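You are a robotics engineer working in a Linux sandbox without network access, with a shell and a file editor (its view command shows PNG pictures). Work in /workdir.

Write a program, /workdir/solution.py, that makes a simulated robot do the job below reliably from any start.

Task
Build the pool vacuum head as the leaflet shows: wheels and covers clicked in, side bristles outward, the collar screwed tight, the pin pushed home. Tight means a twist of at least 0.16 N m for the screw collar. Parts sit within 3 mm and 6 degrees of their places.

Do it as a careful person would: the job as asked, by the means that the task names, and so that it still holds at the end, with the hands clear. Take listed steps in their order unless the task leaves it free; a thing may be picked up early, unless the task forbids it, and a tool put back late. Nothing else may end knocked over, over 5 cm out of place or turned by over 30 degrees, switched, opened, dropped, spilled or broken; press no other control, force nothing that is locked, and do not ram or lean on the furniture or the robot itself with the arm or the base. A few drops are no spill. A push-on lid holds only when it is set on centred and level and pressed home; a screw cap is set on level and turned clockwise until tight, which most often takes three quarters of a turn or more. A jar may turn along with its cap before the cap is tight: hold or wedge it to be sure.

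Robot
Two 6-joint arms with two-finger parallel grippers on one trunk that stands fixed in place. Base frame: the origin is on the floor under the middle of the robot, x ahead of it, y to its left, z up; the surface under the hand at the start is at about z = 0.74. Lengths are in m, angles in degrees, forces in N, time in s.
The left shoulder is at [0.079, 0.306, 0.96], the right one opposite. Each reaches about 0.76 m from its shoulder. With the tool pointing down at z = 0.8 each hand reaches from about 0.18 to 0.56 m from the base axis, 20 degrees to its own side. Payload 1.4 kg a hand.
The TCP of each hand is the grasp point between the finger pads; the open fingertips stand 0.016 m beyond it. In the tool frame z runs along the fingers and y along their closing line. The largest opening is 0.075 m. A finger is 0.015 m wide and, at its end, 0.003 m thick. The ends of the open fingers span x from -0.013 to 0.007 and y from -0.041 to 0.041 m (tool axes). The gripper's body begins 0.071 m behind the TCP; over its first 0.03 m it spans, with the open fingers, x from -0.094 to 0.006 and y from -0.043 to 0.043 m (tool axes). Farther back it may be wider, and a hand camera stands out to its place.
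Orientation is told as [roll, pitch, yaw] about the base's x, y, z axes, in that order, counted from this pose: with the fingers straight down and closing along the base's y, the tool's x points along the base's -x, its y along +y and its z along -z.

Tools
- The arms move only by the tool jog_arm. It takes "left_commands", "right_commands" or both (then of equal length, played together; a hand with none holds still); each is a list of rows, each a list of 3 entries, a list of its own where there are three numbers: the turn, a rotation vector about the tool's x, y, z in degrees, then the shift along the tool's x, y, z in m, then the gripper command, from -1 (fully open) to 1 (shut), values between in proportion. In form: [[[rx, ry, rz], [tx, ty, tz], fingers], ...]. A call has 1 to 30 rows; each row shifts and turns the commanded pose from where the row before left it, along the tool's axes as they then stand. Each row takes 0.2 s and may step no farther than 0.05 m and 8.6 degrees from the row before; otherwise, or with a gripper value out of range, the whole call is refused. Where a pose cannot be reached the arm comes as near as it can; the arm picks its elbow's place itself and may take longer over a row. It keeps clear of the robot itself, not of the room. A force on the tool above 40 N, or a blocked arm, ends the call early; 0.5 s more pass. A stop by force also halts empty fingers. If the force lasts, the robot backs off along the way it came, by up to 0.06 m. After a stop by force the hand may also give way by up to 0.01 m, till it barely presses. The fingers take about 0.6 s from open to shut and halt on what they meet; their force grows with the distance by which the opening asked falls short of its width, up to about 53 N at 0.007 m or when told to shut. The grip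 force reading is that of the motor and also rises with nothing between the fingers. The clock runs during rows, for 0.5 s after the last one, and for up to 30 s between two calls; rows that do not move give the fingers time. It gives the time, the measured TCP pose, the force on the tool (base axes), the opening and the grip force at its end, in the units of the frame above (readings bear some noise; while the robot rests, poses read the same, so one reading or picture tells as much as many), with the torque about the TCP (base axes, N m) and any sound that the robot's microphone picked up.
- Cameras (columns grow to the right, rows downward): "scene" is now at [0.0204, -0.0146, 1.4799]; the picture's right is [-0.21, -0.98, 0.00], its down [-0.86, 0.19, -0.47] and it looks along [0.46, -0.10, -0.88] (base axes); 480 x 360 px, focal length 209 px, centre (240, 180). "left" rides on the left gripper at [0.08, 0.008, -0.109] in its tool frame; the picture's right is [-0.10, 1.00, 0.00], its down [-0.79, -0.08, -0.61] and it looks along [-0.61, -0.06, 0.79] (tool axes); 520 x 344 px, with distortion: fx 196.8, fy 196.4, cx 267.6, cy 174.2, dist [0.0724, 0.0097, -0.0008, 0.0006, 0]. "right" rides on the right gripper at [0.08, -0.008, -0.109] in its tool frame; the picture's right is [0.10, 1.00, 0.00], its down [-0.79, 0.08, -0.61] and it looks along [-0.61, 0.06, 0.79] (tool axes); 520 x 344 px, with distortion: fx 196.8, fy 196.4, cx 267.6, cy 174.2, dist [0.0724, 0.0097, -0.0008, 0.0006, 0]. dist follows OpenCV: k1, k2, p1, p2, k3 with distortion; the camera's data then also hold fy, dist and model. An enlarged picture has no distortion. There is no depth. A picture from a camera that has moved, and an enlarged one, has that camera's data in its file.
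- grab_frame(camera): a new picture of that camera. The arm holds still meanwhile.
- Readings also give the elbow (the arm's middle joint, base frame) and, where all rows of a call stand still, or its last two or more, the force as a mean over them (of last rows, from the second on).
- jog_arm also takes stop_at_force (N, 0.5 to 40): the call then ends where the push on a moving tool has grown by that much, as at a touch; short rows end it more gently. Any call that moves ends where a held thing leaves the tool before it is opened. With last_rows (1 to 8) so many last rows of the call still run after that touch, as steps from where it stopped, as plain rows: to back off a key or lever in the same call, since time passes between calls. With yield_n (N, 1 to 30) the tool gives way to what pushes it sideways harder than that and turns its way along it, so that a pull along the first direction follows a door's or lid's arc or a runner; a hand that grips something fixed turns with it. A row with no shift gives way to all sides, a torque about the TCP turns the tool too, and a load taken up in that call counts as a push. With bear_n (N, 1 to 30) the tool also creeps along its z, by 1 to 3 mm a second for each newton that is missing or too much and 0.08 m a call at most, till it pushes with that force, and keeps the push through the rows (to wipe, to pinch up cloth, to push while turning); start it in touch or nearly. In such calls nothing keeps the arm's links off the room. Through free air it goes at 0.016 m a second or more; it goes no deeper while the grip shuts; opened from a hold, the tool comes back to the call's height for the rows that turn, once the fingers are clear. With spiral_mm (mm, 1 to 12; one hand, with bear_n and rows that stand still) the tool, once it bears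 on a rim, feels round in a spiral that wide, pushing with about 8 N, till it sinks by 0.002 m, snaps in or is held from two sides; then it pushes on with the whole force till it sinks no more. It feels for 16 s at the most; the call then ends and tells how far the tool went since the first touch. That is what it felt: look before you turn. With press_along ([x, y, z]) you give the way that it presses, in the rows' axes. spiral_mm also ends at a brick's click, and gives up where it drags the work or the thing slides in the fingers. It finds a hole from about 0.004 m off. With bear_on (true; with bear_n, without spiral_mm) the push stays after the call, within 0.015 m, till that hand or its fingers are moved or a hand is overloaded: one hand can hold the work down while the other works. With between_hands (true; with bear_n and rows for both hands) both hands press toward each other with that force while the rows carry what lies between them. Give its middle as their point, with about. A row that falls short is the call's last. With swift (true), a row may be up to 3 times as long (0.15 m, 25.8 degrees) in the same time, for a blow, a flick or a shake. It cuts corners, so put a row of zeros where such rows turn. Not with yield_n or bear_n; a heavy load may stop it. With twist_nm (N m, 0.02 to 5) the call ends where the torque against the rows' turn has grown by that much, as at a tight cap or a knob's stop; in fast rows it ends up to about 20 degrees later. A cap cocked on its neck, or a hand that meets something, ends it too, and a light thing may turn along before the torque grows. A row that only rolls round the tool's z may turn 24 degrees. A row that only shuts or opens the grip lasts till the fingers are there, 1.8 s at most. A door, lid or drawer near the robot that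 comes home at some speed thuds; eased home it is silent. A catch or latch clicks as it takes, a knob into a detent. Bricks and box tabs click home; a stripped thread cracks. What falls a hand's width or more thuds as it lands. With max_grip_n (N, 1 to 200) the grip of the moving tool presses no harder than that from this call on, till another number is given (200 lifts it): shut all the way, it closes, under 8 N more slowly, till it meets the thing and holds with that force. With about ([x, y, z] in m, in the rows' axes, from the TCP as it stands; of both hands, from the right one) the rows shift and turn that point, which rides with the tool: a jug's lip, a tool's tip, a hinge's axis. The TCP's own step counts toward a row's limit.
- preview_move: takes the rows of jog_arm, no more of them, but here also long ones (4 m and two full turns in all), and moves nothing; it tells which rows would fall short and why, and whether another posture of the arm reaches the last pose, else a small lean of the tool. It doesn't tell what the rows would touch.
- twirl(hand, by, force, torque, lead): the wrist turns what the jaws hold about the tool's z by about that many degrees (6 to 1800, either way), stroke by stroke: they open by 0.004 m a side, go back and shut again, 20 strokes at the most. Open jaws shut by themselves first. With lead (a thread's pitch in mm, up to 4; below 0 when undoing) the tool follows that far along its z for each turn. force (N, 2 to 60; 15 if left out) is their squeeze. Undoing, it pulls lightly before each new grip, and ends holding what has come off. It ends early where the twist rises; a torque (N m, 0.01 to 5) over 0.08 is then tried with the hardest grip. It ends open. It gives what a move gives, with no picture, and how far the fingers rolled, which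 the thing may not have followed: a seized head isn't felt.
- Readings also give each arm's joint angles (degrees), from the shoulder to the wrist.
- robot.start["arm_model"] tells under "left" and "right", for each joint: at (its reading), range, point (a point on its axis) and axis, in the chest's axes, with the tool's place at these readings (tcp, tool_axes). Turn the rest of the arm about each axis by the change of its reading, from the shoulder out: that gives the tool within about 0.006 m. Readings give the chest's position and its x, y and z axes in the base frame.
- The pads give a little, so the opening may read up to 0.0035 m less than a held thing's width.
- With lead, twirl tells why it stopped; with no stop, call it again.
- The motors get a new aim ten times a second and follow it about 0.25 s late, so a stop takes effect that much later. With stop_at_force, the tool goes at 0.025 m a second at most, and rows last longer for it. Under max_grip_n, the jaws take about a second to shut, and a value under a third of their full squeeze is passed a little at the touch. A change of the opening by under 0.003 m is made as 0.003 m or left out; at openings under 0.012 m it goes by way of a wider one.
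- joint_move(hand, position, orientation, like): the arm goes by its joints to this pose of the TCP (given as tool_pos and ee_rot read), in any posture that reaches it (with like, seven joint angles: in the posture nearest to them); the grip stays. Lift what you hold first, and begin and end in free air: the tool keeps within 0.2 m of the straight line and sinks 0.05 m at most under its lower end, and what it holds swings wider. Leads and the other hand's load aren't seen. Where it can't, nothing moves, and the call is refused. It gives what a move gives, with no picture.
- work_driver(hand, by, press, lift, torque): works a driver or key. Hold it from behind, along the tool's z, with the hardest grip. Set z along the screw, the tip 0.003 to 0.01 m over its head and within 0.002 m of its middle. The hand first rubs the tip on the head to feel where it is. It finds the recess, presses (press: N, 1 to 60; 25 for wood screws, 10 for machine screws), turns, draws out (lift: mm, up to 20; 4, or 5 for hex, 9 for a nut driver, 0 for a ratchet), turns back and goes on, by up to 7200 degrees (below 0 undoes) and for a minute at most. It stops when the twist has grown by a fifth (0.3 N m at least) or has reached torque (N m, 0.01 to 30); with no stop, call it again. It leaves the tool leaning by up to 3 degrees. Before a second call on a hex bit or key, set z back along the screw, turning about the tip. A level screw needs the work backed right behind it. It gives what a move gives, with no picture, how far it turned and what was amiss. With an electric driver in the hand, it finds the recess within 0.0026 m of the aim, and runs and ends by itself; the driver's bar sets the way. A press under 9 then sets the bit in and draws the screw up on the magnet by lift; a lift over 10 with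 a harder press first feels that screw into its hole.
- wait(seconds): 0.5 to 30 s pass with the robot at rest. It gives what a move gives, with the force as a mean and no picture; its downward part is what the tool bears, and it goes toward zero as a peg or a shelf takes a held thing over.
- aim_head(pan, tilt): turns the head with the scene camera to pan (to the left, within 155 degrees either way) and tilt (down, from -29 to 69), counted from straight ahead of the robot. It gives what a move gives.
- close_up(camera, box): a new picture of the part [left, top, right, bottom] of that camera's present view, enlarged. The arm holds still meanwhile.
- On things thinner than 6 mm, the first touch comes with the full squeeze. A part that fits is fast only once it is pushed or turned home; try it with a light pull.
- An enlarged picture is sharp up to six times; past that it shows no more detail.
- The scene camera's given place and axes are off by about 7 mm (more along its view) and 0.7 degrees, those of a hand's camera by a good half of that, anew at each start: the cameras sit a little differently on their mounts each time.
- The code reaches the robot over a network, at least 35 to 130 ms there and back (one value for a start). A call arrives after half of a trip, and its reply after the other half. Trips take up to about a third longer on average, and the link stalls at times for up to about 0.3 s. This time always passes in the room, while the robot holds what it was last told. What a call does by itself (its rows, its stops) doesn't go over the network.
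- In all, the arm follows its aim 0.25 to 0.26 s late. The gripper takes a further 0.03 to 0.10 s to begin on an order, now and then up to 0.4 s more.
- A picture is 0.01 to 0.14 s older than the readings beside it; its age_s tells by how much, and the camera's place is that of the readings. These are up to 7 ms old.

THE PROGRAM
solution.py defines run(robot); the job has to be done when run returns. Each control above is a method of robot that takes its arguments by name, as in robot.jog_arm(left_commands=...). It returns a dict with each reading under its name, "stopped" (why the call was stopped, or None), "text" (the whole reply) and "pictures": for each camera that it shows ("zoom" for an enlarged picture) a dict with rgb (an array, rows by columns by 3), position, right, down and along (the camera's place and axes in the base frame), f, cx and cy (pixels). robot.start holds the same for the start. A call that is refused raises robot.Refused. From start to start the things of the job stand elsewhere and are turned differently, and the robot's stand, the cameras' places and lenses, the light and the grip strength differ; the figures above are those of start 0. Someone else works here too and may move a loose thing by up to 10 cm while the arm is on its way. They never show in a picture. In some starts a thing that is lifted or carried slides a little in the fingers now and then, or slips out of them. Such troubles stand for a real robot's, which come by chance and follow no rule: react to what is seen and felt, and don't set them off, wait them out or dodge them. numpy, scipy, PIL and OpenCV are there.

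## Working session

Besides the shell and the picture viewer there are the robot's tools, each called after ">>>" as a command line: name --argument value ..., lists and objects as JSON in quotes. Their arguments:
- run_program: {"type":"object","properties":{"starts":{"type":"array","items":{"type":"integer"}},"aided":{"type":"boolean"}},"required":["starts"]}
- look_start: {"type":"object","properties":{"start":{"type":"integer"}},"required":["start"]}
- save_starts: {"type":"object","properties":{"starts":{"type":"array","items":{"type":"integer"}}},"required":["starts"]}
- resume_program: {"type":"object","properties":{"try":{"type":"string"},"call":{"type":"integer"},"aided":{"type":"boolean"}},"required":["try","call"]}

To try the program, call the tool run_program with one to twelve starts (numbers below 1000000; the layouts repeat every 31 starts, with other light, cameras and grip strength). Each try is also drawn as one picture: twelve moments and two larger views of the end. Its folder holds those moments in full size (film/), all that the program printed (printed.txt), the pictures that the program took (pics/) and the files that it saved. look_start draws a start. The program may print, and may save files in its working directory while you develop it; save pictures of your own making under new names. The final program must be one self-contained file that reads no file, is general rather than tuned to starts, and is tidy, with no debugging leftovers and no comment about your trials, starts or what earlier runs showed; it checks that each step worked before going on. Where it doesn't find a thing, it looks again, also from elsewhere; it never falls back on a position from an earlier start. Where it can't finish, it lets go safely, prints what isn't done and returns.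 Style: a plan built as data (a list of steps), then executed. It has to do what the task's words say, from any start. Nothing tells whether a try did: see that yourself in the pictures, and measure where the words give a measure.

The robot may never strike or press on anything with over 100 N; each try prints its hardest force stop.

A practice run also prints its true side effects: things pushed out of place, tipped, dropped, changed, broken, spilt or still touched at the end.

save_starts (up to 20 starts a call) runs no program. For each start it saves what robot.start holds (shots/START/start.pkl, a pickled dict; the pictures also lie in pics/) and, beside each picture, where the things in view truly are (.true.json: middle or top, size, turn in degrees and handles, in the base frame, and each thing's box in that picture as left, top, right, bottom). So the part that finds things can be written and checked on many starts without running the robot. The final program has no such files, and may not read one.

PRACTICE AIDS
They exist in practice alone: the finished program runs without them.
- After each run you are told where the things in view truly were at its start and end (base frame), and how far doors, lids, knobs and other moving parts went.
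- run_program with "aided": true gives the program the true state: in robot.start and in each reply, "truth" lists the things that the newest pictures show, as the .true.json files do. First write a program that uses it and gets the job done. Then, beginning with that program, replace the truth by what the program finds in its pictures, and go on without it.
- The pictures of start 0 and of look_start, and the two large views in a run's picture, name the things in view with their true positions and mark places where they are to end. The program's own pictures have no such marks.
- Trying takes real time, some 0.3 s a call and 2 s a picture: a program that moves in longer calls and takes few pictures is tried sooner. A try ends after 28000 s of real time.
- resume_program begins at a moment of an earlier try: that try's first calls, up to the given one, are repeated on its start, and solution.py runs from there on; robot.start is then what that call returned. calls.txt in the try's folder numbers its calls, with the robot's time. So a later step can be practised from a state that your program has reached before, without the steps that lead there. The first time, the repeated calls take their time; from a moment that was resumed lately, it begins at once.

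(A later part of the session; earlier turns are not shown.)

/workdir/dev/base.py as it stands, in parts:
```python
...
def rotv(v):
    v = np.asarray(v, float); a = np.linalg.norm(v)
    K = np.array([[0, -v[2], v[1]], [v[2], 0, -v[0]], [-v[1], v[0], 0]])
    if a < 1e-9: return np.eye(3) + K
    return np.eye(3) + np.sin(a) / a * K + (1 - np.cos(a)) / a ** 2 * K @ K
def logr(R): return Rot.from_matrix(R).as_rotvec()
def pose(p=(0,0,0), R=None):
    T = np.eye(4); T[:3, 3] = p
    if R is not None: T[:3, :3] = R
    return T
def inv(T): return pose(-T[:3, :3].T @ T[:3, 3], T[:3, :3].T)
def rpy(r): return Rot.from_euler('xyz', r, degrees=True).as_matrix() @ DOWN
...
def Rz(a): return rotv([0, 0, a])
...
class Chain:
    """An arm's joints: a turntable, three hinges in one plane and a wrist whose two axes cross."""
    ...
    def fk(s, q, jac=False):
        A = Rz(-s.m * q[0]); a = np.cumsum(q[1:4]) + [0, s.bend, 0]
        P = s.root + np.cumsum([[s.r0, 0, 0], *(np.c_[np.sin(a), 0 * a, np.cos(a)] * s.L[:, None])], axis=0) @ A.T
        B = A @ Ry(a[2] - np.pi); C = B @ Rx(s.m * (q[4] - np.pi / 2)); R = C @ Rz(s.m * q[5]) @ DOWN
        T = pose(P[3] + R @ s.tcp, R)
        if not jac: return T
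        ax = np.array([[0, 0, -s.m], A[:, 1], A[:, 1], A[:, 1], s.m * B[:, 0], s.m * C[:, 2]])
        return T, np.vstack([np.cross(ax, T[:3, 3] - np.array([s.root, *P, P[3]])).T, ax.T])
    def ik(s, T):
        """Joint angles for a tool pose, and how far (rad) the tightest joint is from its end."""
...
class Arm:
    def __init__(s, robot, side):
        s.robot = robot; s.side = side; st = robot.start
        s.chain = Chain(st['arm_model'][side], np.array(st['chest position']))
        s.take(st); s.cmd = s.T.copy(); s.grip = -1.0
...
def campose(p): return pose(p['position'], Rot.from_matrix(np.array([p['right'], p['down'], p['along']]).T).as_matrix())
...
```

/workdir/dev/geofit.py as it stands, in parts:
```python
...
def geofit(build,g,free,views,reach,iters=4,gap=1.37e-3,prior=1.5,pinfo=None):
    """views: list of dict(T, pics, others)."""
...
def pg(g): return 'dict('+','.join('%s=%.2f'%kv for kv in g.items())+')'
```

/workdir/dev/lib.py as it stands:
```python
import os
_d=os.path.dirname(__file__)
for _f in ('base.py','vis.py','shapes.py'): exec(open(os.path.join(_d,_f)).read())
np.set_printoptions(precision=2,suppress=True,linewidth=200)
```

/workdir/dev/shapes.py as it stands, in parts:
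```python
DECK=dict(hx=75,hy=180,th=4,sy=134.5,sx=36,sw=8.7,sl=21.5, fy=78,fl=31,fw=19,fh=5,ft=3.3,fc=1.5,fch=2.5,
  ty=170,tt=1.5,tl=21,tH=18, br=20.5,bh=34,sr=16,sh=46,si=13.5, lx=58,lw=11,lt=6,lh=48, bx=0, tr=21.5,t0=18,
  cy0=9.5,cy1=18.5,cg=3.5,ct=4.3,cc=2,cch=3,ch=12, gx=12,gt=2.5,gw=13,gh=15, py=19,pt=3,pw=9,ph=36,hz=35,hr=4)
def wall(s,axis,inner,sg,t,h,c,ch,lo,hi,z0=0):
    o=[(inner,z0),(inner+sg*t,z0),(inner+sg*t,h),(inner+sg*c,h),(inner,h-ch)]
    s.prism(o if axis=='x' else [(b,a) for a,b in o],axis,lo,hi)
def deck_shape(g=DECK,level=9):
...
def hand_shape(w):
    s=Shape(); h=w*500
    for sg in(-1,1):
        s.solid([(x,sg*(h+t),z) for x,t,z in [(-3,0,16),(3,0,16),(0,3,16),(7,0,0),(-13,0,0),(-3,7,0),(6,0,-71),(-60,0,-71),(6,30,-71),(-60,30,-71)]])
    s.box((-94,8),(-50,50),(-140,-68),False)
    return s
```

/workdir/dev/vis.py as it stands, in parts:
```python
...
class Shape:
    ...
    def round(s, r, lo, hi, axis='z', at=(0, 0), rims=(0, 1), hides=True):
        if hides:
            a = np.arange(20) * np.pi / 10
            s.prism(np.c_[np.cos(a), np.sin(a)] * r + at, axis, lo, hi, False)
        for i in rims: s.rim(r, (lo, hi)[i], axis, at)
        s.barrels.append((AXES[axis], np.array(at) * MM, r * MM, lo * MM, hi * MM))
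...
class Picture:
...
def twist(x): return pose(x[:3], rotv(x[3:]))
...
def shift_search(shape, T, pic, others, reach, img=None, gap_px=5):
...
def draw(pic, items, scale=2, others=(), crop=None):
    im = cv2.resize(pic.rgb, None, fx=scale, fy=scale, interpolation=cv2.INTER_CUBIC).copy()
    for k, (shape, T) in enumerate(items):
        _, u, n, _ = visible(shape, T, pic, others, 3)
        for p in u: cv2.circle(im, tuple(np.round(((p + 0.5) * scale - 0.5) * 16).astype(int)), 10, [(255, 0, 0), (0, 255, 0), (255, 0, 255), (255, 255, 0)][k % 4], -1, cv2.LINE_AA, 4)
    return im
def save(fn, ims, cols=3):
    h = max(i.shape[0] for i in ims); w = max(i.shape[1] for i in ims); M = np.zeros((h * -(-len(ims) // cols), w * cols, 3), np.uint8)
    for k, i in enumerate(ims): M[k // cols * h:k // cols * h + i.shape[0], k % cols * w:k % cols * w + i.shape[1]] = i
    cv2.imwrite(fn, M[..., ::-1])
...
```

View /workdir/tmp/a.png

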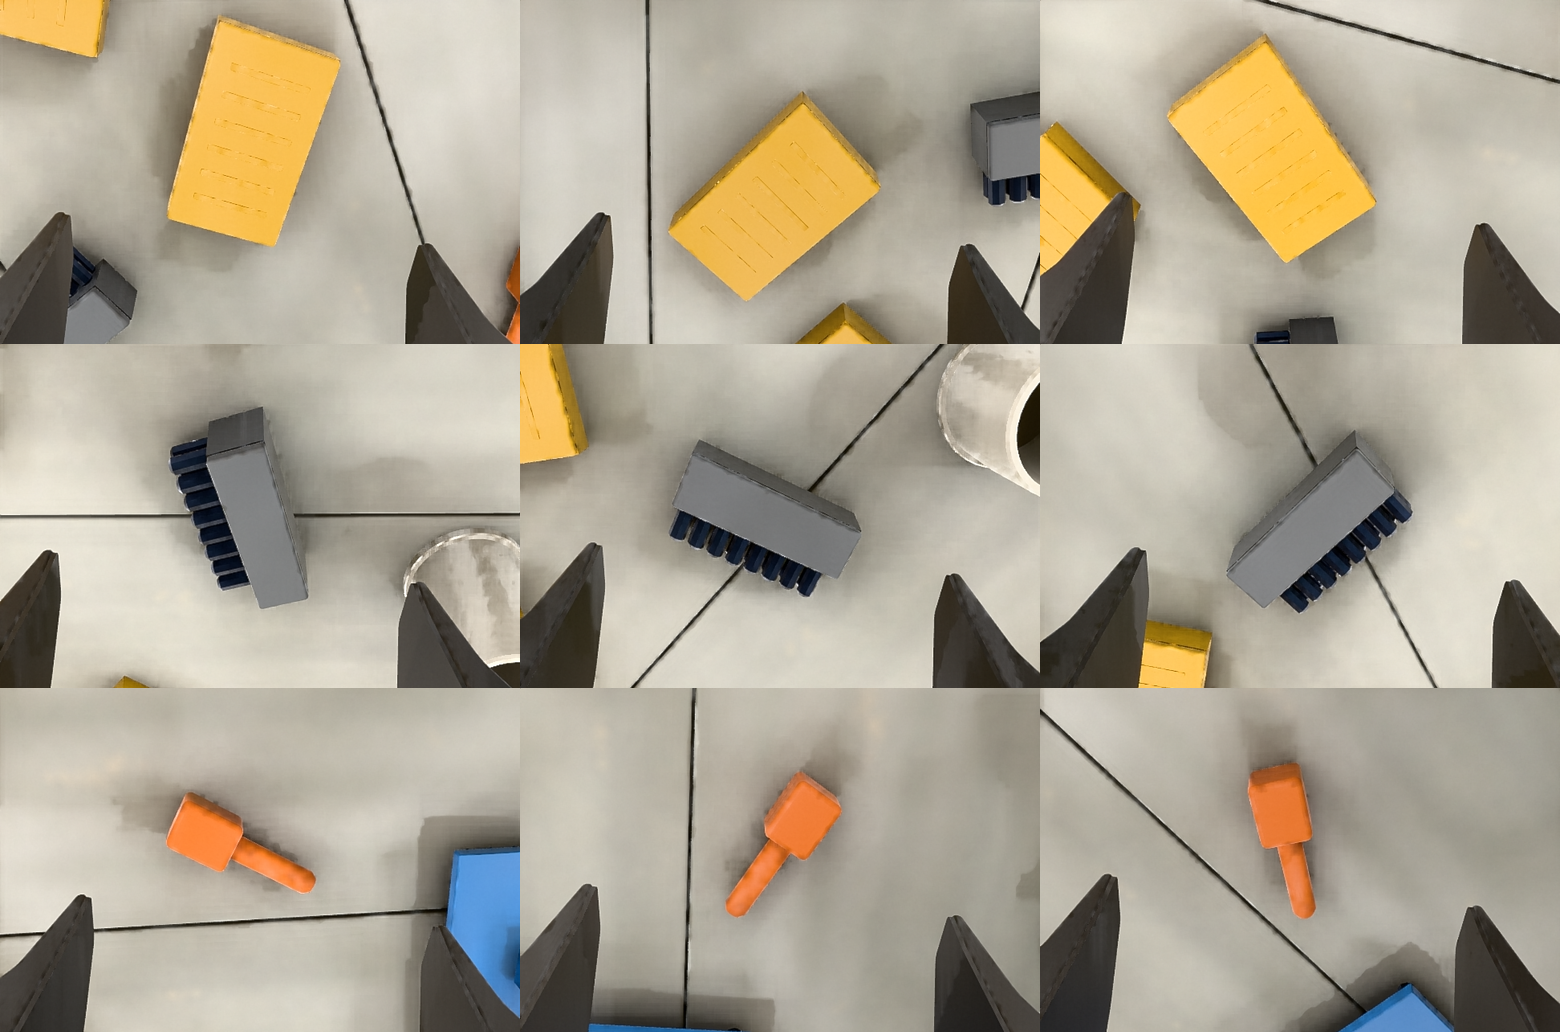

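View /workdir/tmp/b.png

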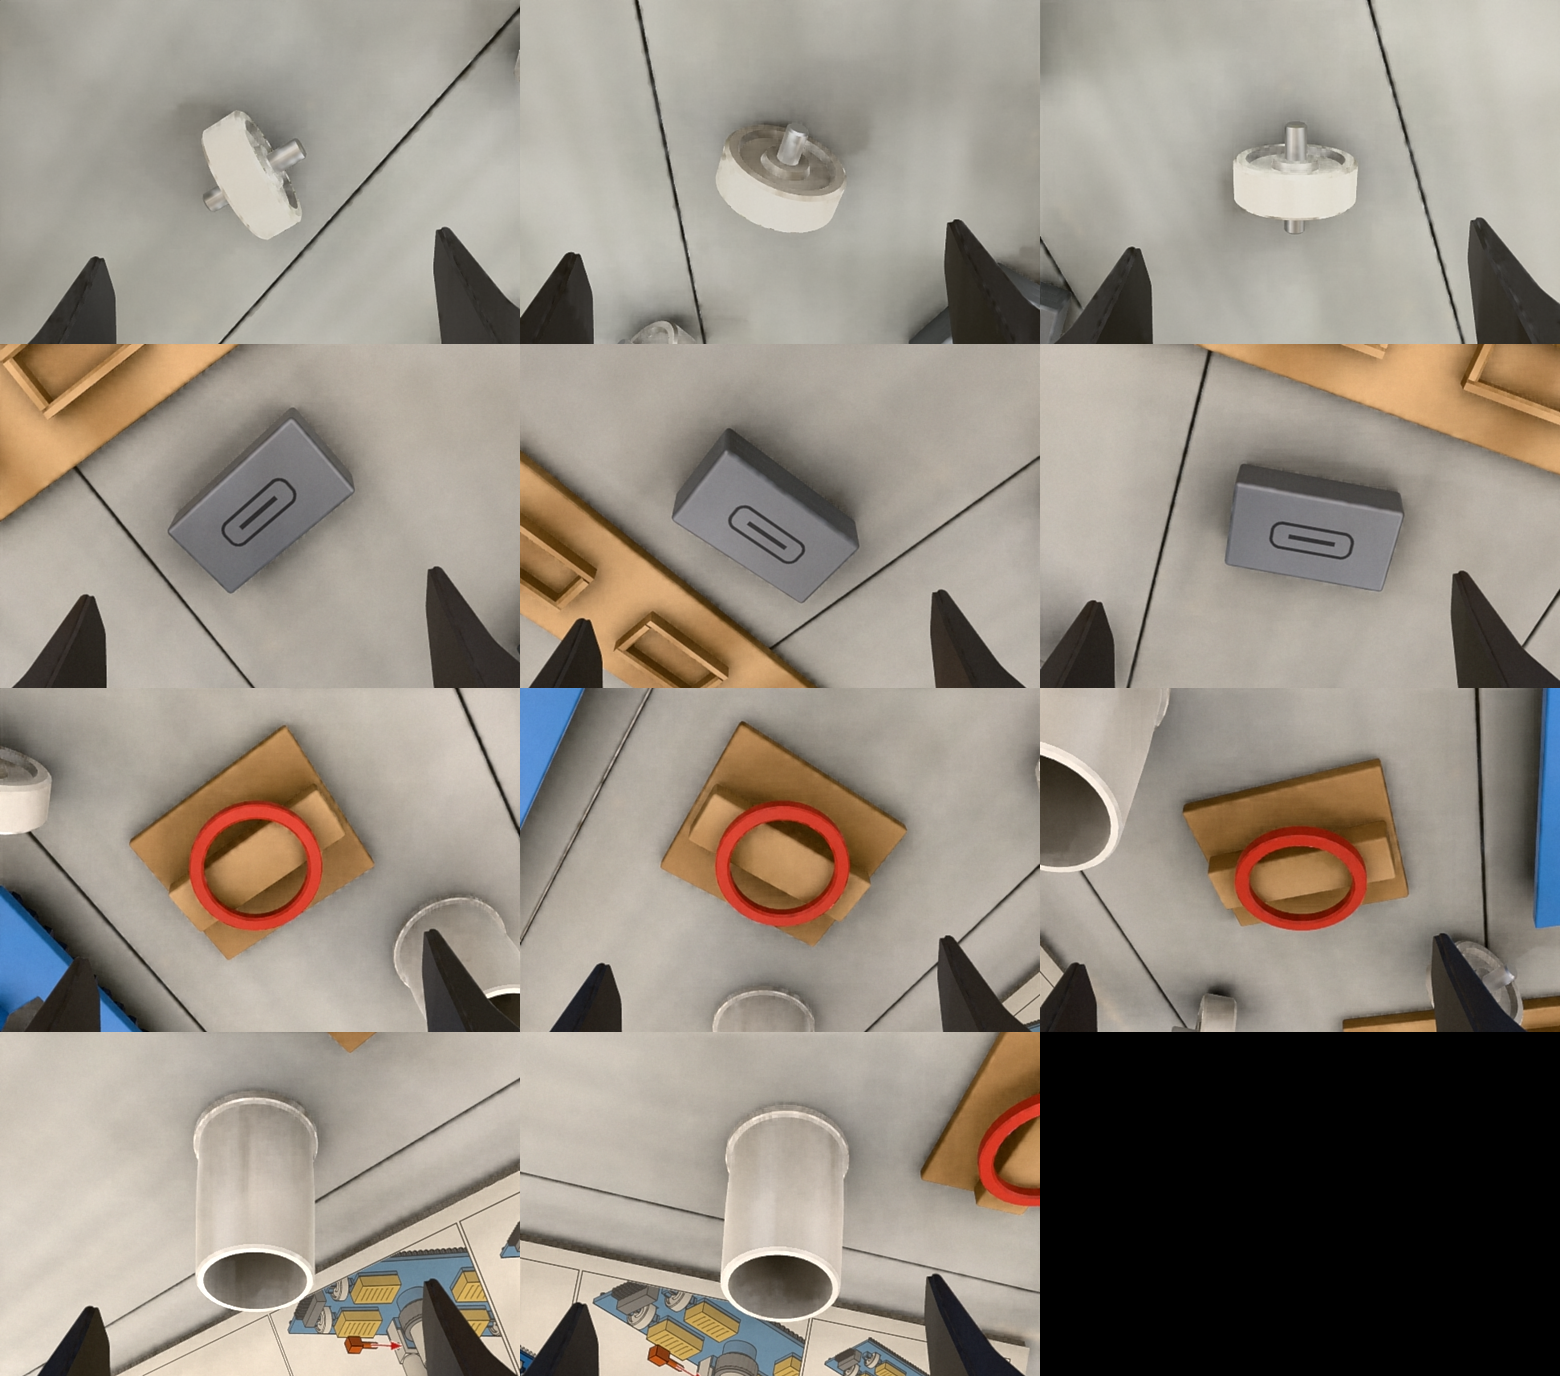

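```bash
cd /workdir/dev; cat > g4.py <<'EOF'
from geofit import *
g,_=pickle.load(open('../tmp/g3.pkl','rb'))
s0=deck_shape(g,level=0); s1=deck_shape(g); HS=hand_shape(.075); G=0.05/2**.5; out={}
for st in(13,2,3):
    D=pickle.load(open(f'../runs/006_start{st}/log.pkl','rb')); c=[t for t in D['start']['truth'] if 'deck' in t['name']][0]['centre']
    Td=pose([0.3457+G*round((c[0]-.3457)/G),G*round(c[1]/G),0.755]); last={}
    for k,e in enumerate(D['log']):
        if e['tag']!='deck': continue
        s=e['side']; r=e['r']; Tt=pose(r[s+'_tool_pos'],rpy(r[s+'_ee_rot'])); oth=[(HS,Tt,0.005)]
        pics=[Picture(z) for z in e['z']]; pic=pics[0]; rgb=pic.rgb.astype(np.float32)
        blue=np.clip(((rgb[...,2]-rgb[...,0])/(rgb[...,2]+rgb[...,0]+30)-0.1)*400,0,80)
        best=None; p2=Picture(e['z'][0]); p2.img=cv2.GaussianBlur(blue,(0,0),.7); info=np.diag([1/.015**2]*3+[1/.07**2]*3)
        for roll in np.radians([-6,-3,0,3,6]):
            T=pic.T@pose(R=rotv([0,0,roll]))@inv(pic.T)@Td
            d,sc,um=shift_search(s0,T,pic,oth,35,blue)
            a=pic.ray(um)[0];b=pic.ray(um+d)[0]; v=np.cross(a,b)/np.linalg.norm(a)/np.linalg.norm(b)
            T=pose(pic.T[:3,3])@pose(R=rotv(v))@pose(-pic.T[:3,3])@T
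            T,q,H,n=fit(s0,T,[p2],info,oth,(16,10,6,3))
            T,q,H,n=fit(s0,T,[pic],info,oth,(3,2))
            if best is None or q*n>best[1]*best[2]: best=(T,q,n)
        T,q,H,n=fit(s1,best[0],pics,info,oth,(4,3,2),gap_px=7)
        out[st,k]=dict(T=T,q=q,n=n,Td=Td,H=H)
    print(st,[round(float(v['q']),2) for kk,v in out.items() if kk[0]==st])
pickle.dump(out,open('../tmp/g4.pkl','wb'))
EOF
export OMP_NUM_THREADS=1 OPENBLAS_NUM_THREADS=1; time python3 g4.py
cat > g5.py <<'EOF'
from geofit import *
g,_=pickle.load(open('../tmp/g3.pkl','rb')); O=pickle.load(open('../tmp/g4.pkl','rb')); HS=hand_shape(.075); views=[]
for st in(13,2,3):
    D=pickle.load(open(f'../runs/006_start{st}/log.pkl','rb'))
    for k,e in enumerate(D['log']):
        if e['tag']!='deck' or O[st,k]['q']<0.36 or k%3: continue
        s=e['side']; r=e['r']; Tt=pose(r[s+'_tool_pos'],rpy(r[s+'_ee_rot']))
        views.append(dict(k=(st,k),T=O[st,k]['T'],pics=[Picture(z) for z in e['z'][1:]],others=[(HS,Tt,.005)]))
D=pickle.load(open('../runs/004_start13/log.pkl','rb'))['log']; _,Ts=pickle.load(open('../tmp/g3.pkl','rb'))
for k,T in Ts.items():
    if k>23: continue
    e=D[k]; s=e['side']; r=e['r']; Tt=pose(r[s+'_tool_pos'],rpy(r[s+'_ee_rot']))
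    views.append(dict(k=k,T=T,pics=[Picture(z,campose(e['pic'])) for z in e['z']],others=[(HS,Tt,0.004)]))
print(len(views))
g.update(sy=135,fh=4,fch=2,fc=1.4,ft=3.4,fl=31.1,fw=19.1)
free=[k for k in g if k not in('sy','t0','bx','fch','fc')]
for reach in(5,3,3): g=geofit(deck_shape,g,free,views,reach,2,prior=1,gap=2.13e-3)
print(pg(g)); pickle.dump((g,{v['k']:v['T'] for v in views}),open('../tmp/g5.pkl','wb'))
s=deck_shape(g); views=[v for v in views if type(v['k'])==int]
save('../tmp/a.png',[draw(views[k]['pics'][j],[(s,views[k]['T'])],1.5,views[k]['others']) for k,j in((0,0),(1,1),(4,1),(3,0))],2)
EOF
time python3 g5.py
```

```text
13 [0.54, 0.54, 0.53, 0.5, 0.55, 0.51, 0.54, 0.52, 0.53, 0.51, 0.51, 0.52, 0.52, 0.52, 0.51, 0.52, 0.49, 0.52, 0.51, 0.51, 0.49, 0.56, 0.51, 0.55, 0.52, 0.52, 0.52, 0.51, 0.55, 0.51, 0.53, 0.53, 0.53, 0.53, 0.46, 0.47, 0.46, 0.52, 0.54, 0.5, 0.52, 0.51, 0.53, 0.52, 0.51, 0.47, 0.51, 0.51, 0.5, 0.26, 0.47, 0.49, 0.48, 0.49, 0.5, 0.51, 0.51, 0.51, 0.52, 0.52, 0.51, 0.53, 0.47, 0.49, 0.49, 0.5, 0.5, 0.5]
2 [0.51, 0.51, 0.49, 0.52, 0.51, 0.56, 0.48, 0.49, 0.5, 0.51, 0.49, 0.5, 0.52, 0.52, 0.5, 0.52, 0.51, 0.4, 0.51, 0.51, 0.51, 0.52, 0.51, 0.5, 0.53, 0.53, 0.53, 0.54, 0.43, 0.52, 0.49, 0.5, 0.49, 0.53, 0.49, 0.5, 0.49, 0.48, 0.44, 0.52, 0.47, 0.48, 0.47, 0.48, 0.48, 0.5, 0.47, 0.47, 0.46, 0.47, 0.49, 0.45, 0.5, 0.51, 0.49, 0.48, 0.46, 0.47, 0.47, 0.47, 0.47, 0.5, 0.52, 0.48, 0.52, 0.52, 0.52, 0.42]
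3 [0.51, 0.5, 0.51, 0.49, 0.51, 0.49, 0.51, 0.51, 0.5, 0.52, 0.49, 0.48, 0.53, 0.52, 0.52, 0.51, 0.49, 0.48, 0.41, 0.4, 0.38, 0.48, 0.51, 0.55, 0.48, 0.47, 0.47, 0.51, 0.51, 0.49, 0.5, 0.5, 0.49, 0.5, 0.42, 0.43, 0.33, 0.48, 0.5, 0.19, 0.52, 0.51, 0.52, 0.32, 0.49, 0.48, 0.49, 0.5, 0.49, 0.53, 0.51, 0.5, 0.48, 0.5, 0.47, 0.52, 0.47, 0.51, 0.51, 0.52, 0.52, 0.5, 0.53, 0.46, 0.49, 0.49, 0.49, 0.51]
86
reach 5 q 0.518
reach 3 q 0.512
reach 3 q 0.512
dict(hx=75.46,hy=181.28,th=5.57,sy=135.00,sx=36.32,sw=8.55,sl=21.73,fy=77.62,fl=30.94,fw=18.81,fh=5.06,ft=3.37,fc=1.40,fch=2.00,ty=170.26,tt=1.97,tl=22.18,tH=17.30,br=22.01,bh=32.80,sr=16.58,sh=47.45,si=13.42,lx=54.43,lw=10.87,lt=5.93,lh=44.15,bx=0.26,tr=22.24,t0=16.00,cy0=8.95,cy1=17.33,cg=3.86,ct=4.28,cc=1.63,cch=2.36,ch=10.68,gx=11.75,gt=2.55,gw=12.40,gh=15.73,py=18.82,pt=3.57,pw=5.66,ph=39.94,hz=34.46,hr=4.43,cy2=17.54,t1=29.93,s1=45.80,s2=15.43)
real	0m33.994s
user	0m32.505s
sys	0m1.451s

real	0m46.006s
user	0m44.152s
sys	0m1.808s
```

View /workdir/tmp/a.png

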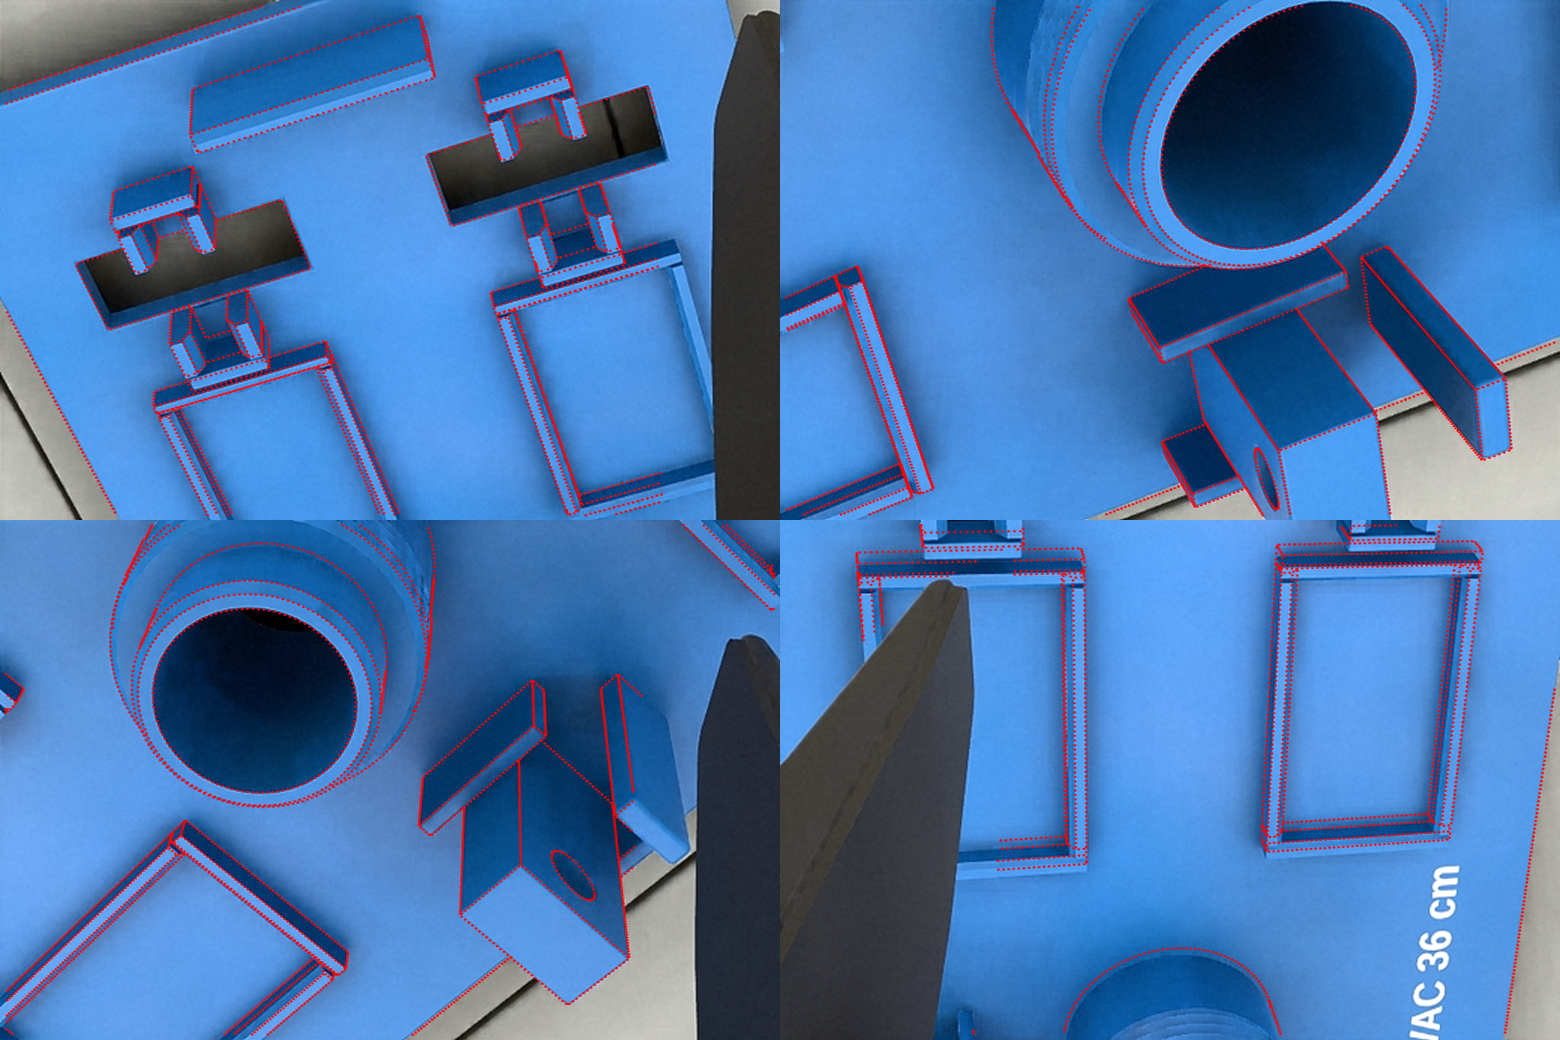

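```bash
cd /workdir/dev; python3 - <<'EOF'
s=open('shapes.py').read()
a=s.index('DECK=dict'); b=s.index('def wall')
s=s[:a]+"DECK=dict(hx=75,hy=180,th=5.6,sy=134,sx=36,sw=8.5,sl=21.5,fy=77,fl=30.7,fw=18.7,fh=5,ft=3.3,fc=1.3,fch=2,ty=169,tt=1.95,tl=22,tH=17.2,br=21.85,bh=32.6,sr=16.45,sh=47.1,si=13.3,lx=54,lw=10.8,lt=5.9,lh=43.85,tr=22.1,t0=16,cy0=8.9,cy1=17.2,cg=3.8,ct=4.25,cc=1.6,cch=2.3,ch=10.6,gx=11.67,gt=2.5,gw=12.3,gh=15.6,py=18.7,pt=3.55,pw=5.6,ph=39.65,hz=34.2,hr=4.4,cy2=17.4,t1=29.7,s1=45.5,s2=15.3)\n"+s[b:]
open('shapes.py','w').write(s)
s=open('g4.py').read().replace("g,_=pickle.load(open('../tmp/g3.pkl','rb'))","g=DECK").replace('0.755','0.756').replace("    print(st,","    0 and print(st,")
open('g4.py','w').write(s)
EOF
export OMP_NUM_THREADS=1 OPENBLAS_NUM_THREADS=1; python3 g4.py
cat > g6.py <<'EOF'
from lib import *
from scipy.optimize import least_squares
import matplotlib; matplotlib.use('Agg'); import matplotlib.pyplot as plt
O=pickle.load(open('../tmp/g4.pkl','rb')); fig,ax=plt.subplots(6,6,figsize=(18,13)); row=0; ALL={}
for st in(13,2,3):
  D=pickle.load(open(f'../runs/006_start{st}/log.pkl','rb'))
  for side in('right','left'):
    ch=Chain(D['start']['arm_model'][side],np.array(D['start']['chest position'])); V=[]
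    X0=[inv(pose(e['r'][side+'_tool_pos'],rpy(e['r'][side+'_ee_rot'])))@campose(e['z'][0]) for e in D['log'] if e['side']==side]
    X=pose(np.mean([x[:3,3] for x in X0],0),Rot.from_matrix([x[:3,:3] for x in X0]).mean().as_matrix())
    for k,e in enumerate(D['log']):
        if e['tag']!='deck' or e['side']!=side or O[st,k]['q']<.46: continue
        C=campose(e['z'][0]); Ct=O[st,k]['Td']@inv(O[st,k]['T'])@C
        q=ch.ik(C@inv(X))[0]; V.append((q,Ct,ch.ik(e['cmd'])[0]-q,k))
    def dq(x): return np.array([ch.ik(Ct@inv(X@twist(x)))[0]-q for q,Ct,_,_ in V])
    def res(x): d=dq(x); return np.r_[((d-d.mean(0))*[2,2,2,1,1,.5]).ravel(),x[:3]*.5,x[3:]*.3]
    x=least_squares(res,np.zeros(6),loss='soft_l1',f_scale=.005).x; d=np.degrees(dq(x)); ALL[st,side]=(V,X,ch)
    print(st,side,len(V),'mount',x[:3]*1e3,np.degrees(x[3:]),'off',d.mean(0),'sd',d.std(0))
    for j in range(6): ax[row,j].scatter([np.degrees(v[0][j]) for v in V],d[:,j],c=[v[2][j] for v in V],cmap='coolwarm')
    row+=1
print(X); print('cmd-q',np.degrees(np.percentile([v[2] for v in V],[10,30,70,90],axis=0)))
pickle.dump(ALL,open('../tmp/g6.pkl','wb'))
plt.tight_layout(); plt.savefig('../tmp/a.png',dpi=80)
EOF
python3 g6.py
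```

```text
Traceback (most recent call last):
  File "/workdir/dev/g6.py", line 3, in <module>
    import matplotlib; matplotlib.use('Agg'); import matplotlib.pyplot as plt
    ^^^^^^^^^^^^^^^^^
ModuleNotFoundError: No module named 'matplotlib'
```

View /workdir/tmp/a.png

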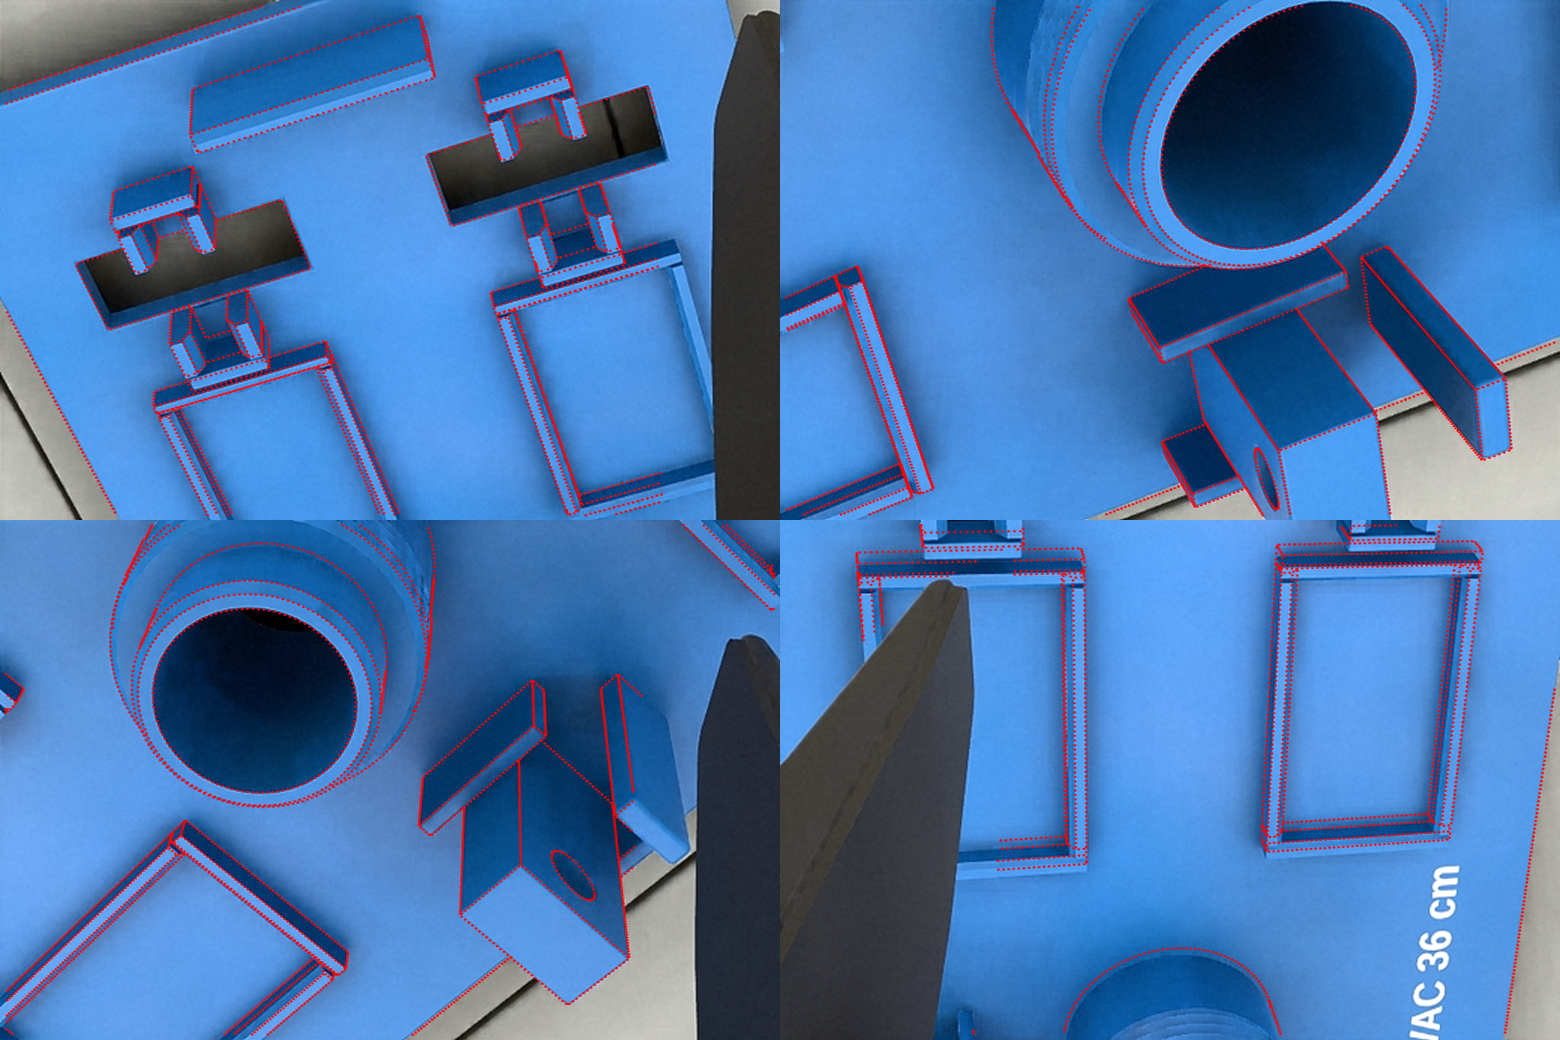

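```bash
cd /workdir/dev; cat >> lib.py <<'EOF'
def scatter(x,y,c=None,title='',size=(250,170),line=False):
    x=np.array(x,float);y=np.array(y,float); im=np.full((size[1],size[0],3),255,np.uint8)
    X=10+(x-x.min())/(np.ptp(x)+1e-9)*(size[0]-20); Y=size[1]-18-(y-y.min())/(np.ptp(y)+1e-9)*(size[1]-40)
    for i in range(len(x)):
        cv2.circle(im,(int(X[i]),int(Y[i])),2,(0,0,0) if c is None else (220,0,0) if c[i]>0 else (0,0,220),-1)
        if line and i: cv2.line(im,(int(X[i-1]),int(Y[i-1])),(int(X[i]),int(Y[i])),(120,120,120),1)
    cv2.putText(im,'%s y %.2f..%.2f'%(title,y.min(),y.max()),(3,12),0,.4,(0,0,0)); cv2.putText(im,'x %.3g..%.3g'%(x.min(),x.max()),(3,size[1]-3),0,.4,(0,0,0)); im[:,-1]=0; im[-1]=0
    return im
EOF
sed -i 's/^import matplotlib.*/ims=[]/; s/ fig,ax=plt.subplots(6,6,figsize=(18,13));//; s/^plt.tight.*/save("..\/tmp\/a.png",ims,6)/; s/ax\[row,j\].scatter(\(.*\),cmap=.*/ims.append(scatter(\1,title="J%d"%(j+1)))/' g6.py; python3 g6.py
```

```text
13 right 34 mount [-1.12  4.73 -4.09] [0.06 0.21 0.19] off [-0.29  1.08 -0.24  0.33  0.82 -1.44] sd [0.21 0.21 0.18 0.22 0.16 0.18]
13 left 33 mount [ 3.38 -5.23 -3.4 ] [-0.38 -0.06 -0.13] off [ 0.   -1.97  3.31 -3.19 -1.13  4.87] sd [0.2  0.55 1.28 0.8  0.24 0.21]
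2 right 32 mount [ 0.74  7.05 -2.7 ] [0.06 0.08 0.04] off [-0.98  2.52 -1.51  1.57  0.28 -3.55] sd [0.29 0.24 0.42 0.46 0.24 0.3 ]
2 left 32 mount [ 0.82  0.76 -1.74] [ 0.09  0.01 -0.02] off [ 1.36  0.58  0.44 -1.95  3.07 -1.55] sd [0.25 0.3  0.41 0.34 0.17 0.17]
3 right 34 mount [-2.02  4.6  -2.15] [ 0.02 -0.13 -0.06] off [ 0.15  1.02 -0.33  0.18  1.47 -0.2 ] sd [0.19 0.22 0.39 0.26 0.16 0.16]
3 left 30 mount [ 3.34 -2.9   9.74] [0.02 0.44 0.24] off [ 1.22 -3.08  4.57 -5.37 -0.97 -1.01] sd [0.4  0.58 1.34 0.91 0.33 0.45]
[[-0.1  -0.79 -0.61  0.08]
 [ 1.   -0.08 -0.06  0.01]
 [-0.   -0.61  0.79 -0.11]
 [ 0.    0.    0.    1.  ]]
cmd-q [[-0.37 -1.41 -1.38 -1.29 -1.06 -0.98]
 [-0.3  -0.26 -0.29 -0.79 -0.85 -0.78]
 [ 0.28  0.77  0.71  0.53  0.58  0.79]
 [ 0.37  1.25  1.28  1.13  0.88  0.99]]
```

View /workdir/tmp/a.png

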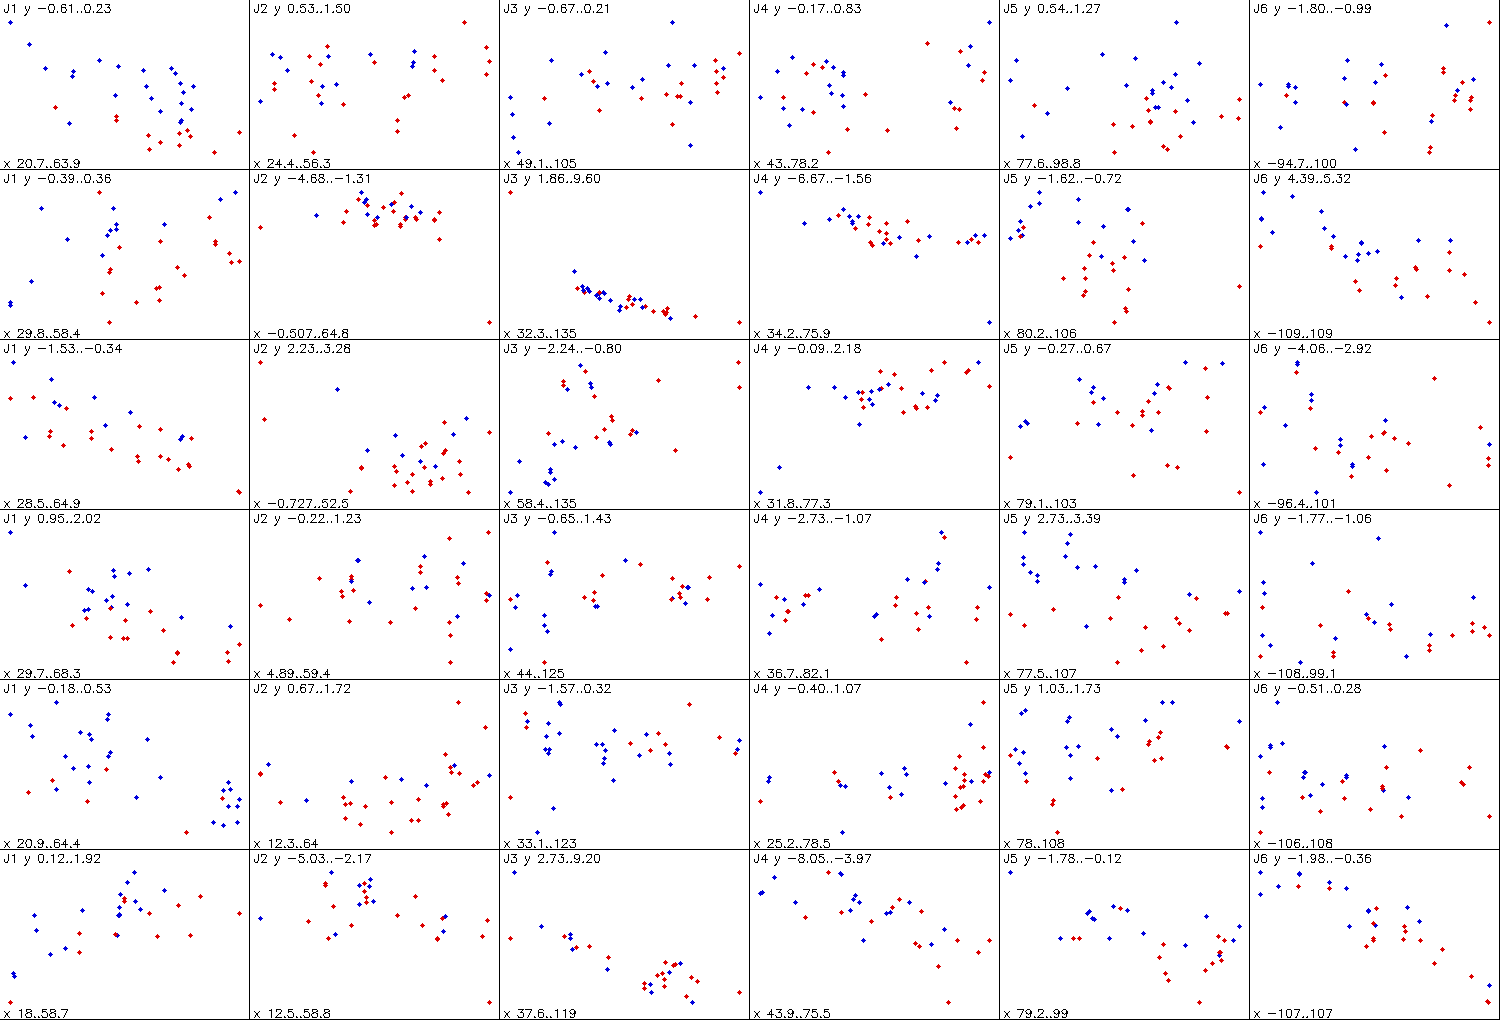

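```bash
cd /workdir/dev; cat > g7.py <<'EOF'
from lib import *
ALL=pickle.load(open('../tmp/g6.pkl','rb'))
def feats(ch,X,q,dq,which):
    T,J=ch.fk(q,True); R=T[:3,:3]; p=T[:3,3]; F=[];S=[]
    def sk(v): return np.array([[0,-v[2],v[1]],[v[2],0,-v[0]],[-v[1],v[0],0]])
    def add(M,s): F.append(M); S.extend([s]*M.shape[1] if np.isscalar(s) else s)
    if 'q' in which: add(J,.05)
    if 'b' in which: add(J*np.clip(dq/np.radians([.3,1,1,.8,.8,.8]),-1,1),.003)
    if 'm' in which: add(np.vstack([R,0*R]),.005); add(np.vstack([-sk(R@X[:3,3]*-1)@R,R]),.006)
    if 'M' in which: add(np.vstack([0*R,R]),.05)
    if 't' in which: add(np.vstack([np.eye(3),0*R]),.01)
    if 'r' in which: add(np.vstack([-sk(p-ch.root),np.eye(3)]),.03)
    if 'W' in which: add(np.vstack([0*R,np.eye(3)]),.05)
    if 'g' in which: add(J[:,1:4]*(-J[2,1:4]),.05)
    if 's' in which: add(J*(q-np.radians([45,35,80,60,90,0])),.02)
    if 'l' in which:
        a=np.cumsum(q[1:4])+[0,ch.bend,0]; add(np.vstack([Rz(-ch.m*q[0])@np.array([np.sin(a),0*a,np.cos(a)]),0*R]),.004)
    return np.hstack(F),np.array(S)
for which in('qm','qmb','qmbt','qmbtr','qmbM','qmbW','qmbtg','qmbtl','qmbts','qmbtM','qmbtMW','qmbtrMWgsl','mbtMW'):
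    o=[]
    for key,(V,X,ch) in ALL.items():
        A=[];Y=[]
        for q,Ct,dq,k in V:
            T=ch.fk(q); Tt=Ct@inv(X); F,S=feats(ch,X,q,dq,which); A.append(F); Y.append(np.r_[Tt[:3,3]-T[:3,3],logr(Tt[:3,:3]@T[:3,:3].T)])
        A=np.array(A);Y=np.array(Y); w=np.array([1/.0007]*3+[1/.003]*3); E=[]
        for i in range(len(A)):
            k=np.arange(len(A))!=i; a=(A[k]*w[:,None]).reshape(-1,len(S)); x=np.linalg.solve(a.T@a+np.diag(1/S**2),a.T@(Y[k]*w).ravel()); E.append(Y[i]-A[i]@x)
        E=np.array(E); o.append('%.2f/%.2f'%(np.median(np.linalg.norm(E[:,:3],axis=1))*1e3,np.degrees(np.median(np.linalg.norm(E[:,3:],axis=1)))))
        if which in('qmbt',): print('   ',key,np.degrees(x[:6]),np.degrees(x[6:12]),x[12:15]*1e3,np.degrees(x[15:18]),x[18:]*1e3, 'raw',Y.mean(0)[:3]*1e3)
    print(which.ljust(12),o)
EOF
python3 g7.py
```

```text
qm           ['1.93/0.37', '2.17/0.32', '2.56/0.38', '1.81/0.28', '2.11/0.36', '2.82/0.44']
qmb          ['1.32/0.32', '2.07/0.22', '2.61/0.35', '0.90/0.22', '1.89/0.33', '3.13/0.33']
    (13, 'right') [ 0.    0.64  0.43  0.21  0.76 -1.1 ] [-0.18 -0.06  0.01 -0.09 -0.08 -0.06] [-1.32 -1.54 -5.71] [-0.23  0.03  0.  ] [ 3.48  0.03 -0.23] raw [ 2.79 -5.12 -0.46]
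    (13, 'left') [-0.59  0.86 -0.66 -2.04 -1.27  4.23] [-0.18 -0.01 -0.02 -0.05 -0.15 -0.08] [ 5.22  3.51 -2.89] [ 0.12 -0.25 -0.09] [-10.91   5.23  -0.51] raw [-4.55  0.28 -1.1 ]
    (2, 'right') [-0.03  0.53  0.87  1.31  0.24 -2.64] [-0.22 -0.03 -0.13 -0.13 -0.08 -0.05] [-3.8   0.86 -1.34] [-0.12  0.02 -0.04] [10.46  1.26  1.7 ] raw [ 4.92 -5.78 -3.23]
    (2, 'left') [ 0.59  0.16  0.22 -1.25  3.03 -2.24] [-0.19 -0.08 -0.02 -0.12 -0.1  -0.04] [ 0.23 -0.18  2.78] [0.09 0.05 0.03] [-3.47 -3.98  0.81] raw [ 2.73 -3.89 -3.67]
    (3, 'right') [-0.07  1.06 -0.44  0.41  1.39 -0.33] [-0.19 -0.1   0.04 -0.03 -0.03 -0.07] [-2.48 -1.17 -2.52] [0.12 0.01 0.01] [0.17 0.6  1.14] raw [ 2.69 -1.97 -1.12]
    (3, 'left') [-0.24  0.66 -0.85 -3.84 -0.94 -2.39] [-0.18 -0.   -0.03 -0.05 -0.16 -0.09] [-5.93  2.02  5.68] [-0.29  0.19  0.01] [-19.     0.81   0.1 ] raw [ -0.31 -11.26  -7.93]
qmbt         ['1.27/0.34', '0.69/0.19', '1.61/0.32', '0.82/0.19', '1.96/0.33', '0.55/0.19']
qmbtr        ['0.75/0.16', '0.60/0.14', '0.67/0.15', '0.59/0.16', '0.96/0.16', '0.56/0.17']
qmbM         ['1.32/0.32', '2.07/0.22', '2.61/0.35', '0.90/0.22', '1.89/0.33', '3.13/0.33']
qmbW         ['1.06/0.16', '1.38/0.26', '2.11/0.25', '0.86/0.16', '1.40/0.20', '2.59/0.33']
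qmbtg        ['0.96/0.21', '0.64/0.15', '1.51/0.28', '0.90/0.21', '1.12/0.22', '0.51/0.17']
qmbtl        ['1.10/0.33', '0.67/0.19', '1.39/0.32', '0.93/0.19', '1.36/0.30', '0.54/0.17']
qmbts        ['1.17/0.26', '0.62/0.15', '1.29/0.27', '0.96/0.19', '1.25/0.26', '0.54/0.14']
qmbtM        ['1.27/0.34', '0.69/0.19', '1.61/0.32', '0.82/0.19', '1.96/0.33', '0.55/0.19']
qmbtMW       ['0.98/0.19', '0.68/0.14', '0.96/0.14', '0.67/0.16', '1.03/0.17', '0.53/0.18']
qmbtrMWgsl   ['0.56/0.15', '0.62/0.14', '0.47/0.09', '0.58/0.14', '0.72/0.14', '0.55/0.14']
mbtMW        ['2.29/0.33', '1.36/0.41', '3.34/0.69', '2.26/0.34', '1.83/0.35', '2.85/0.51']
```

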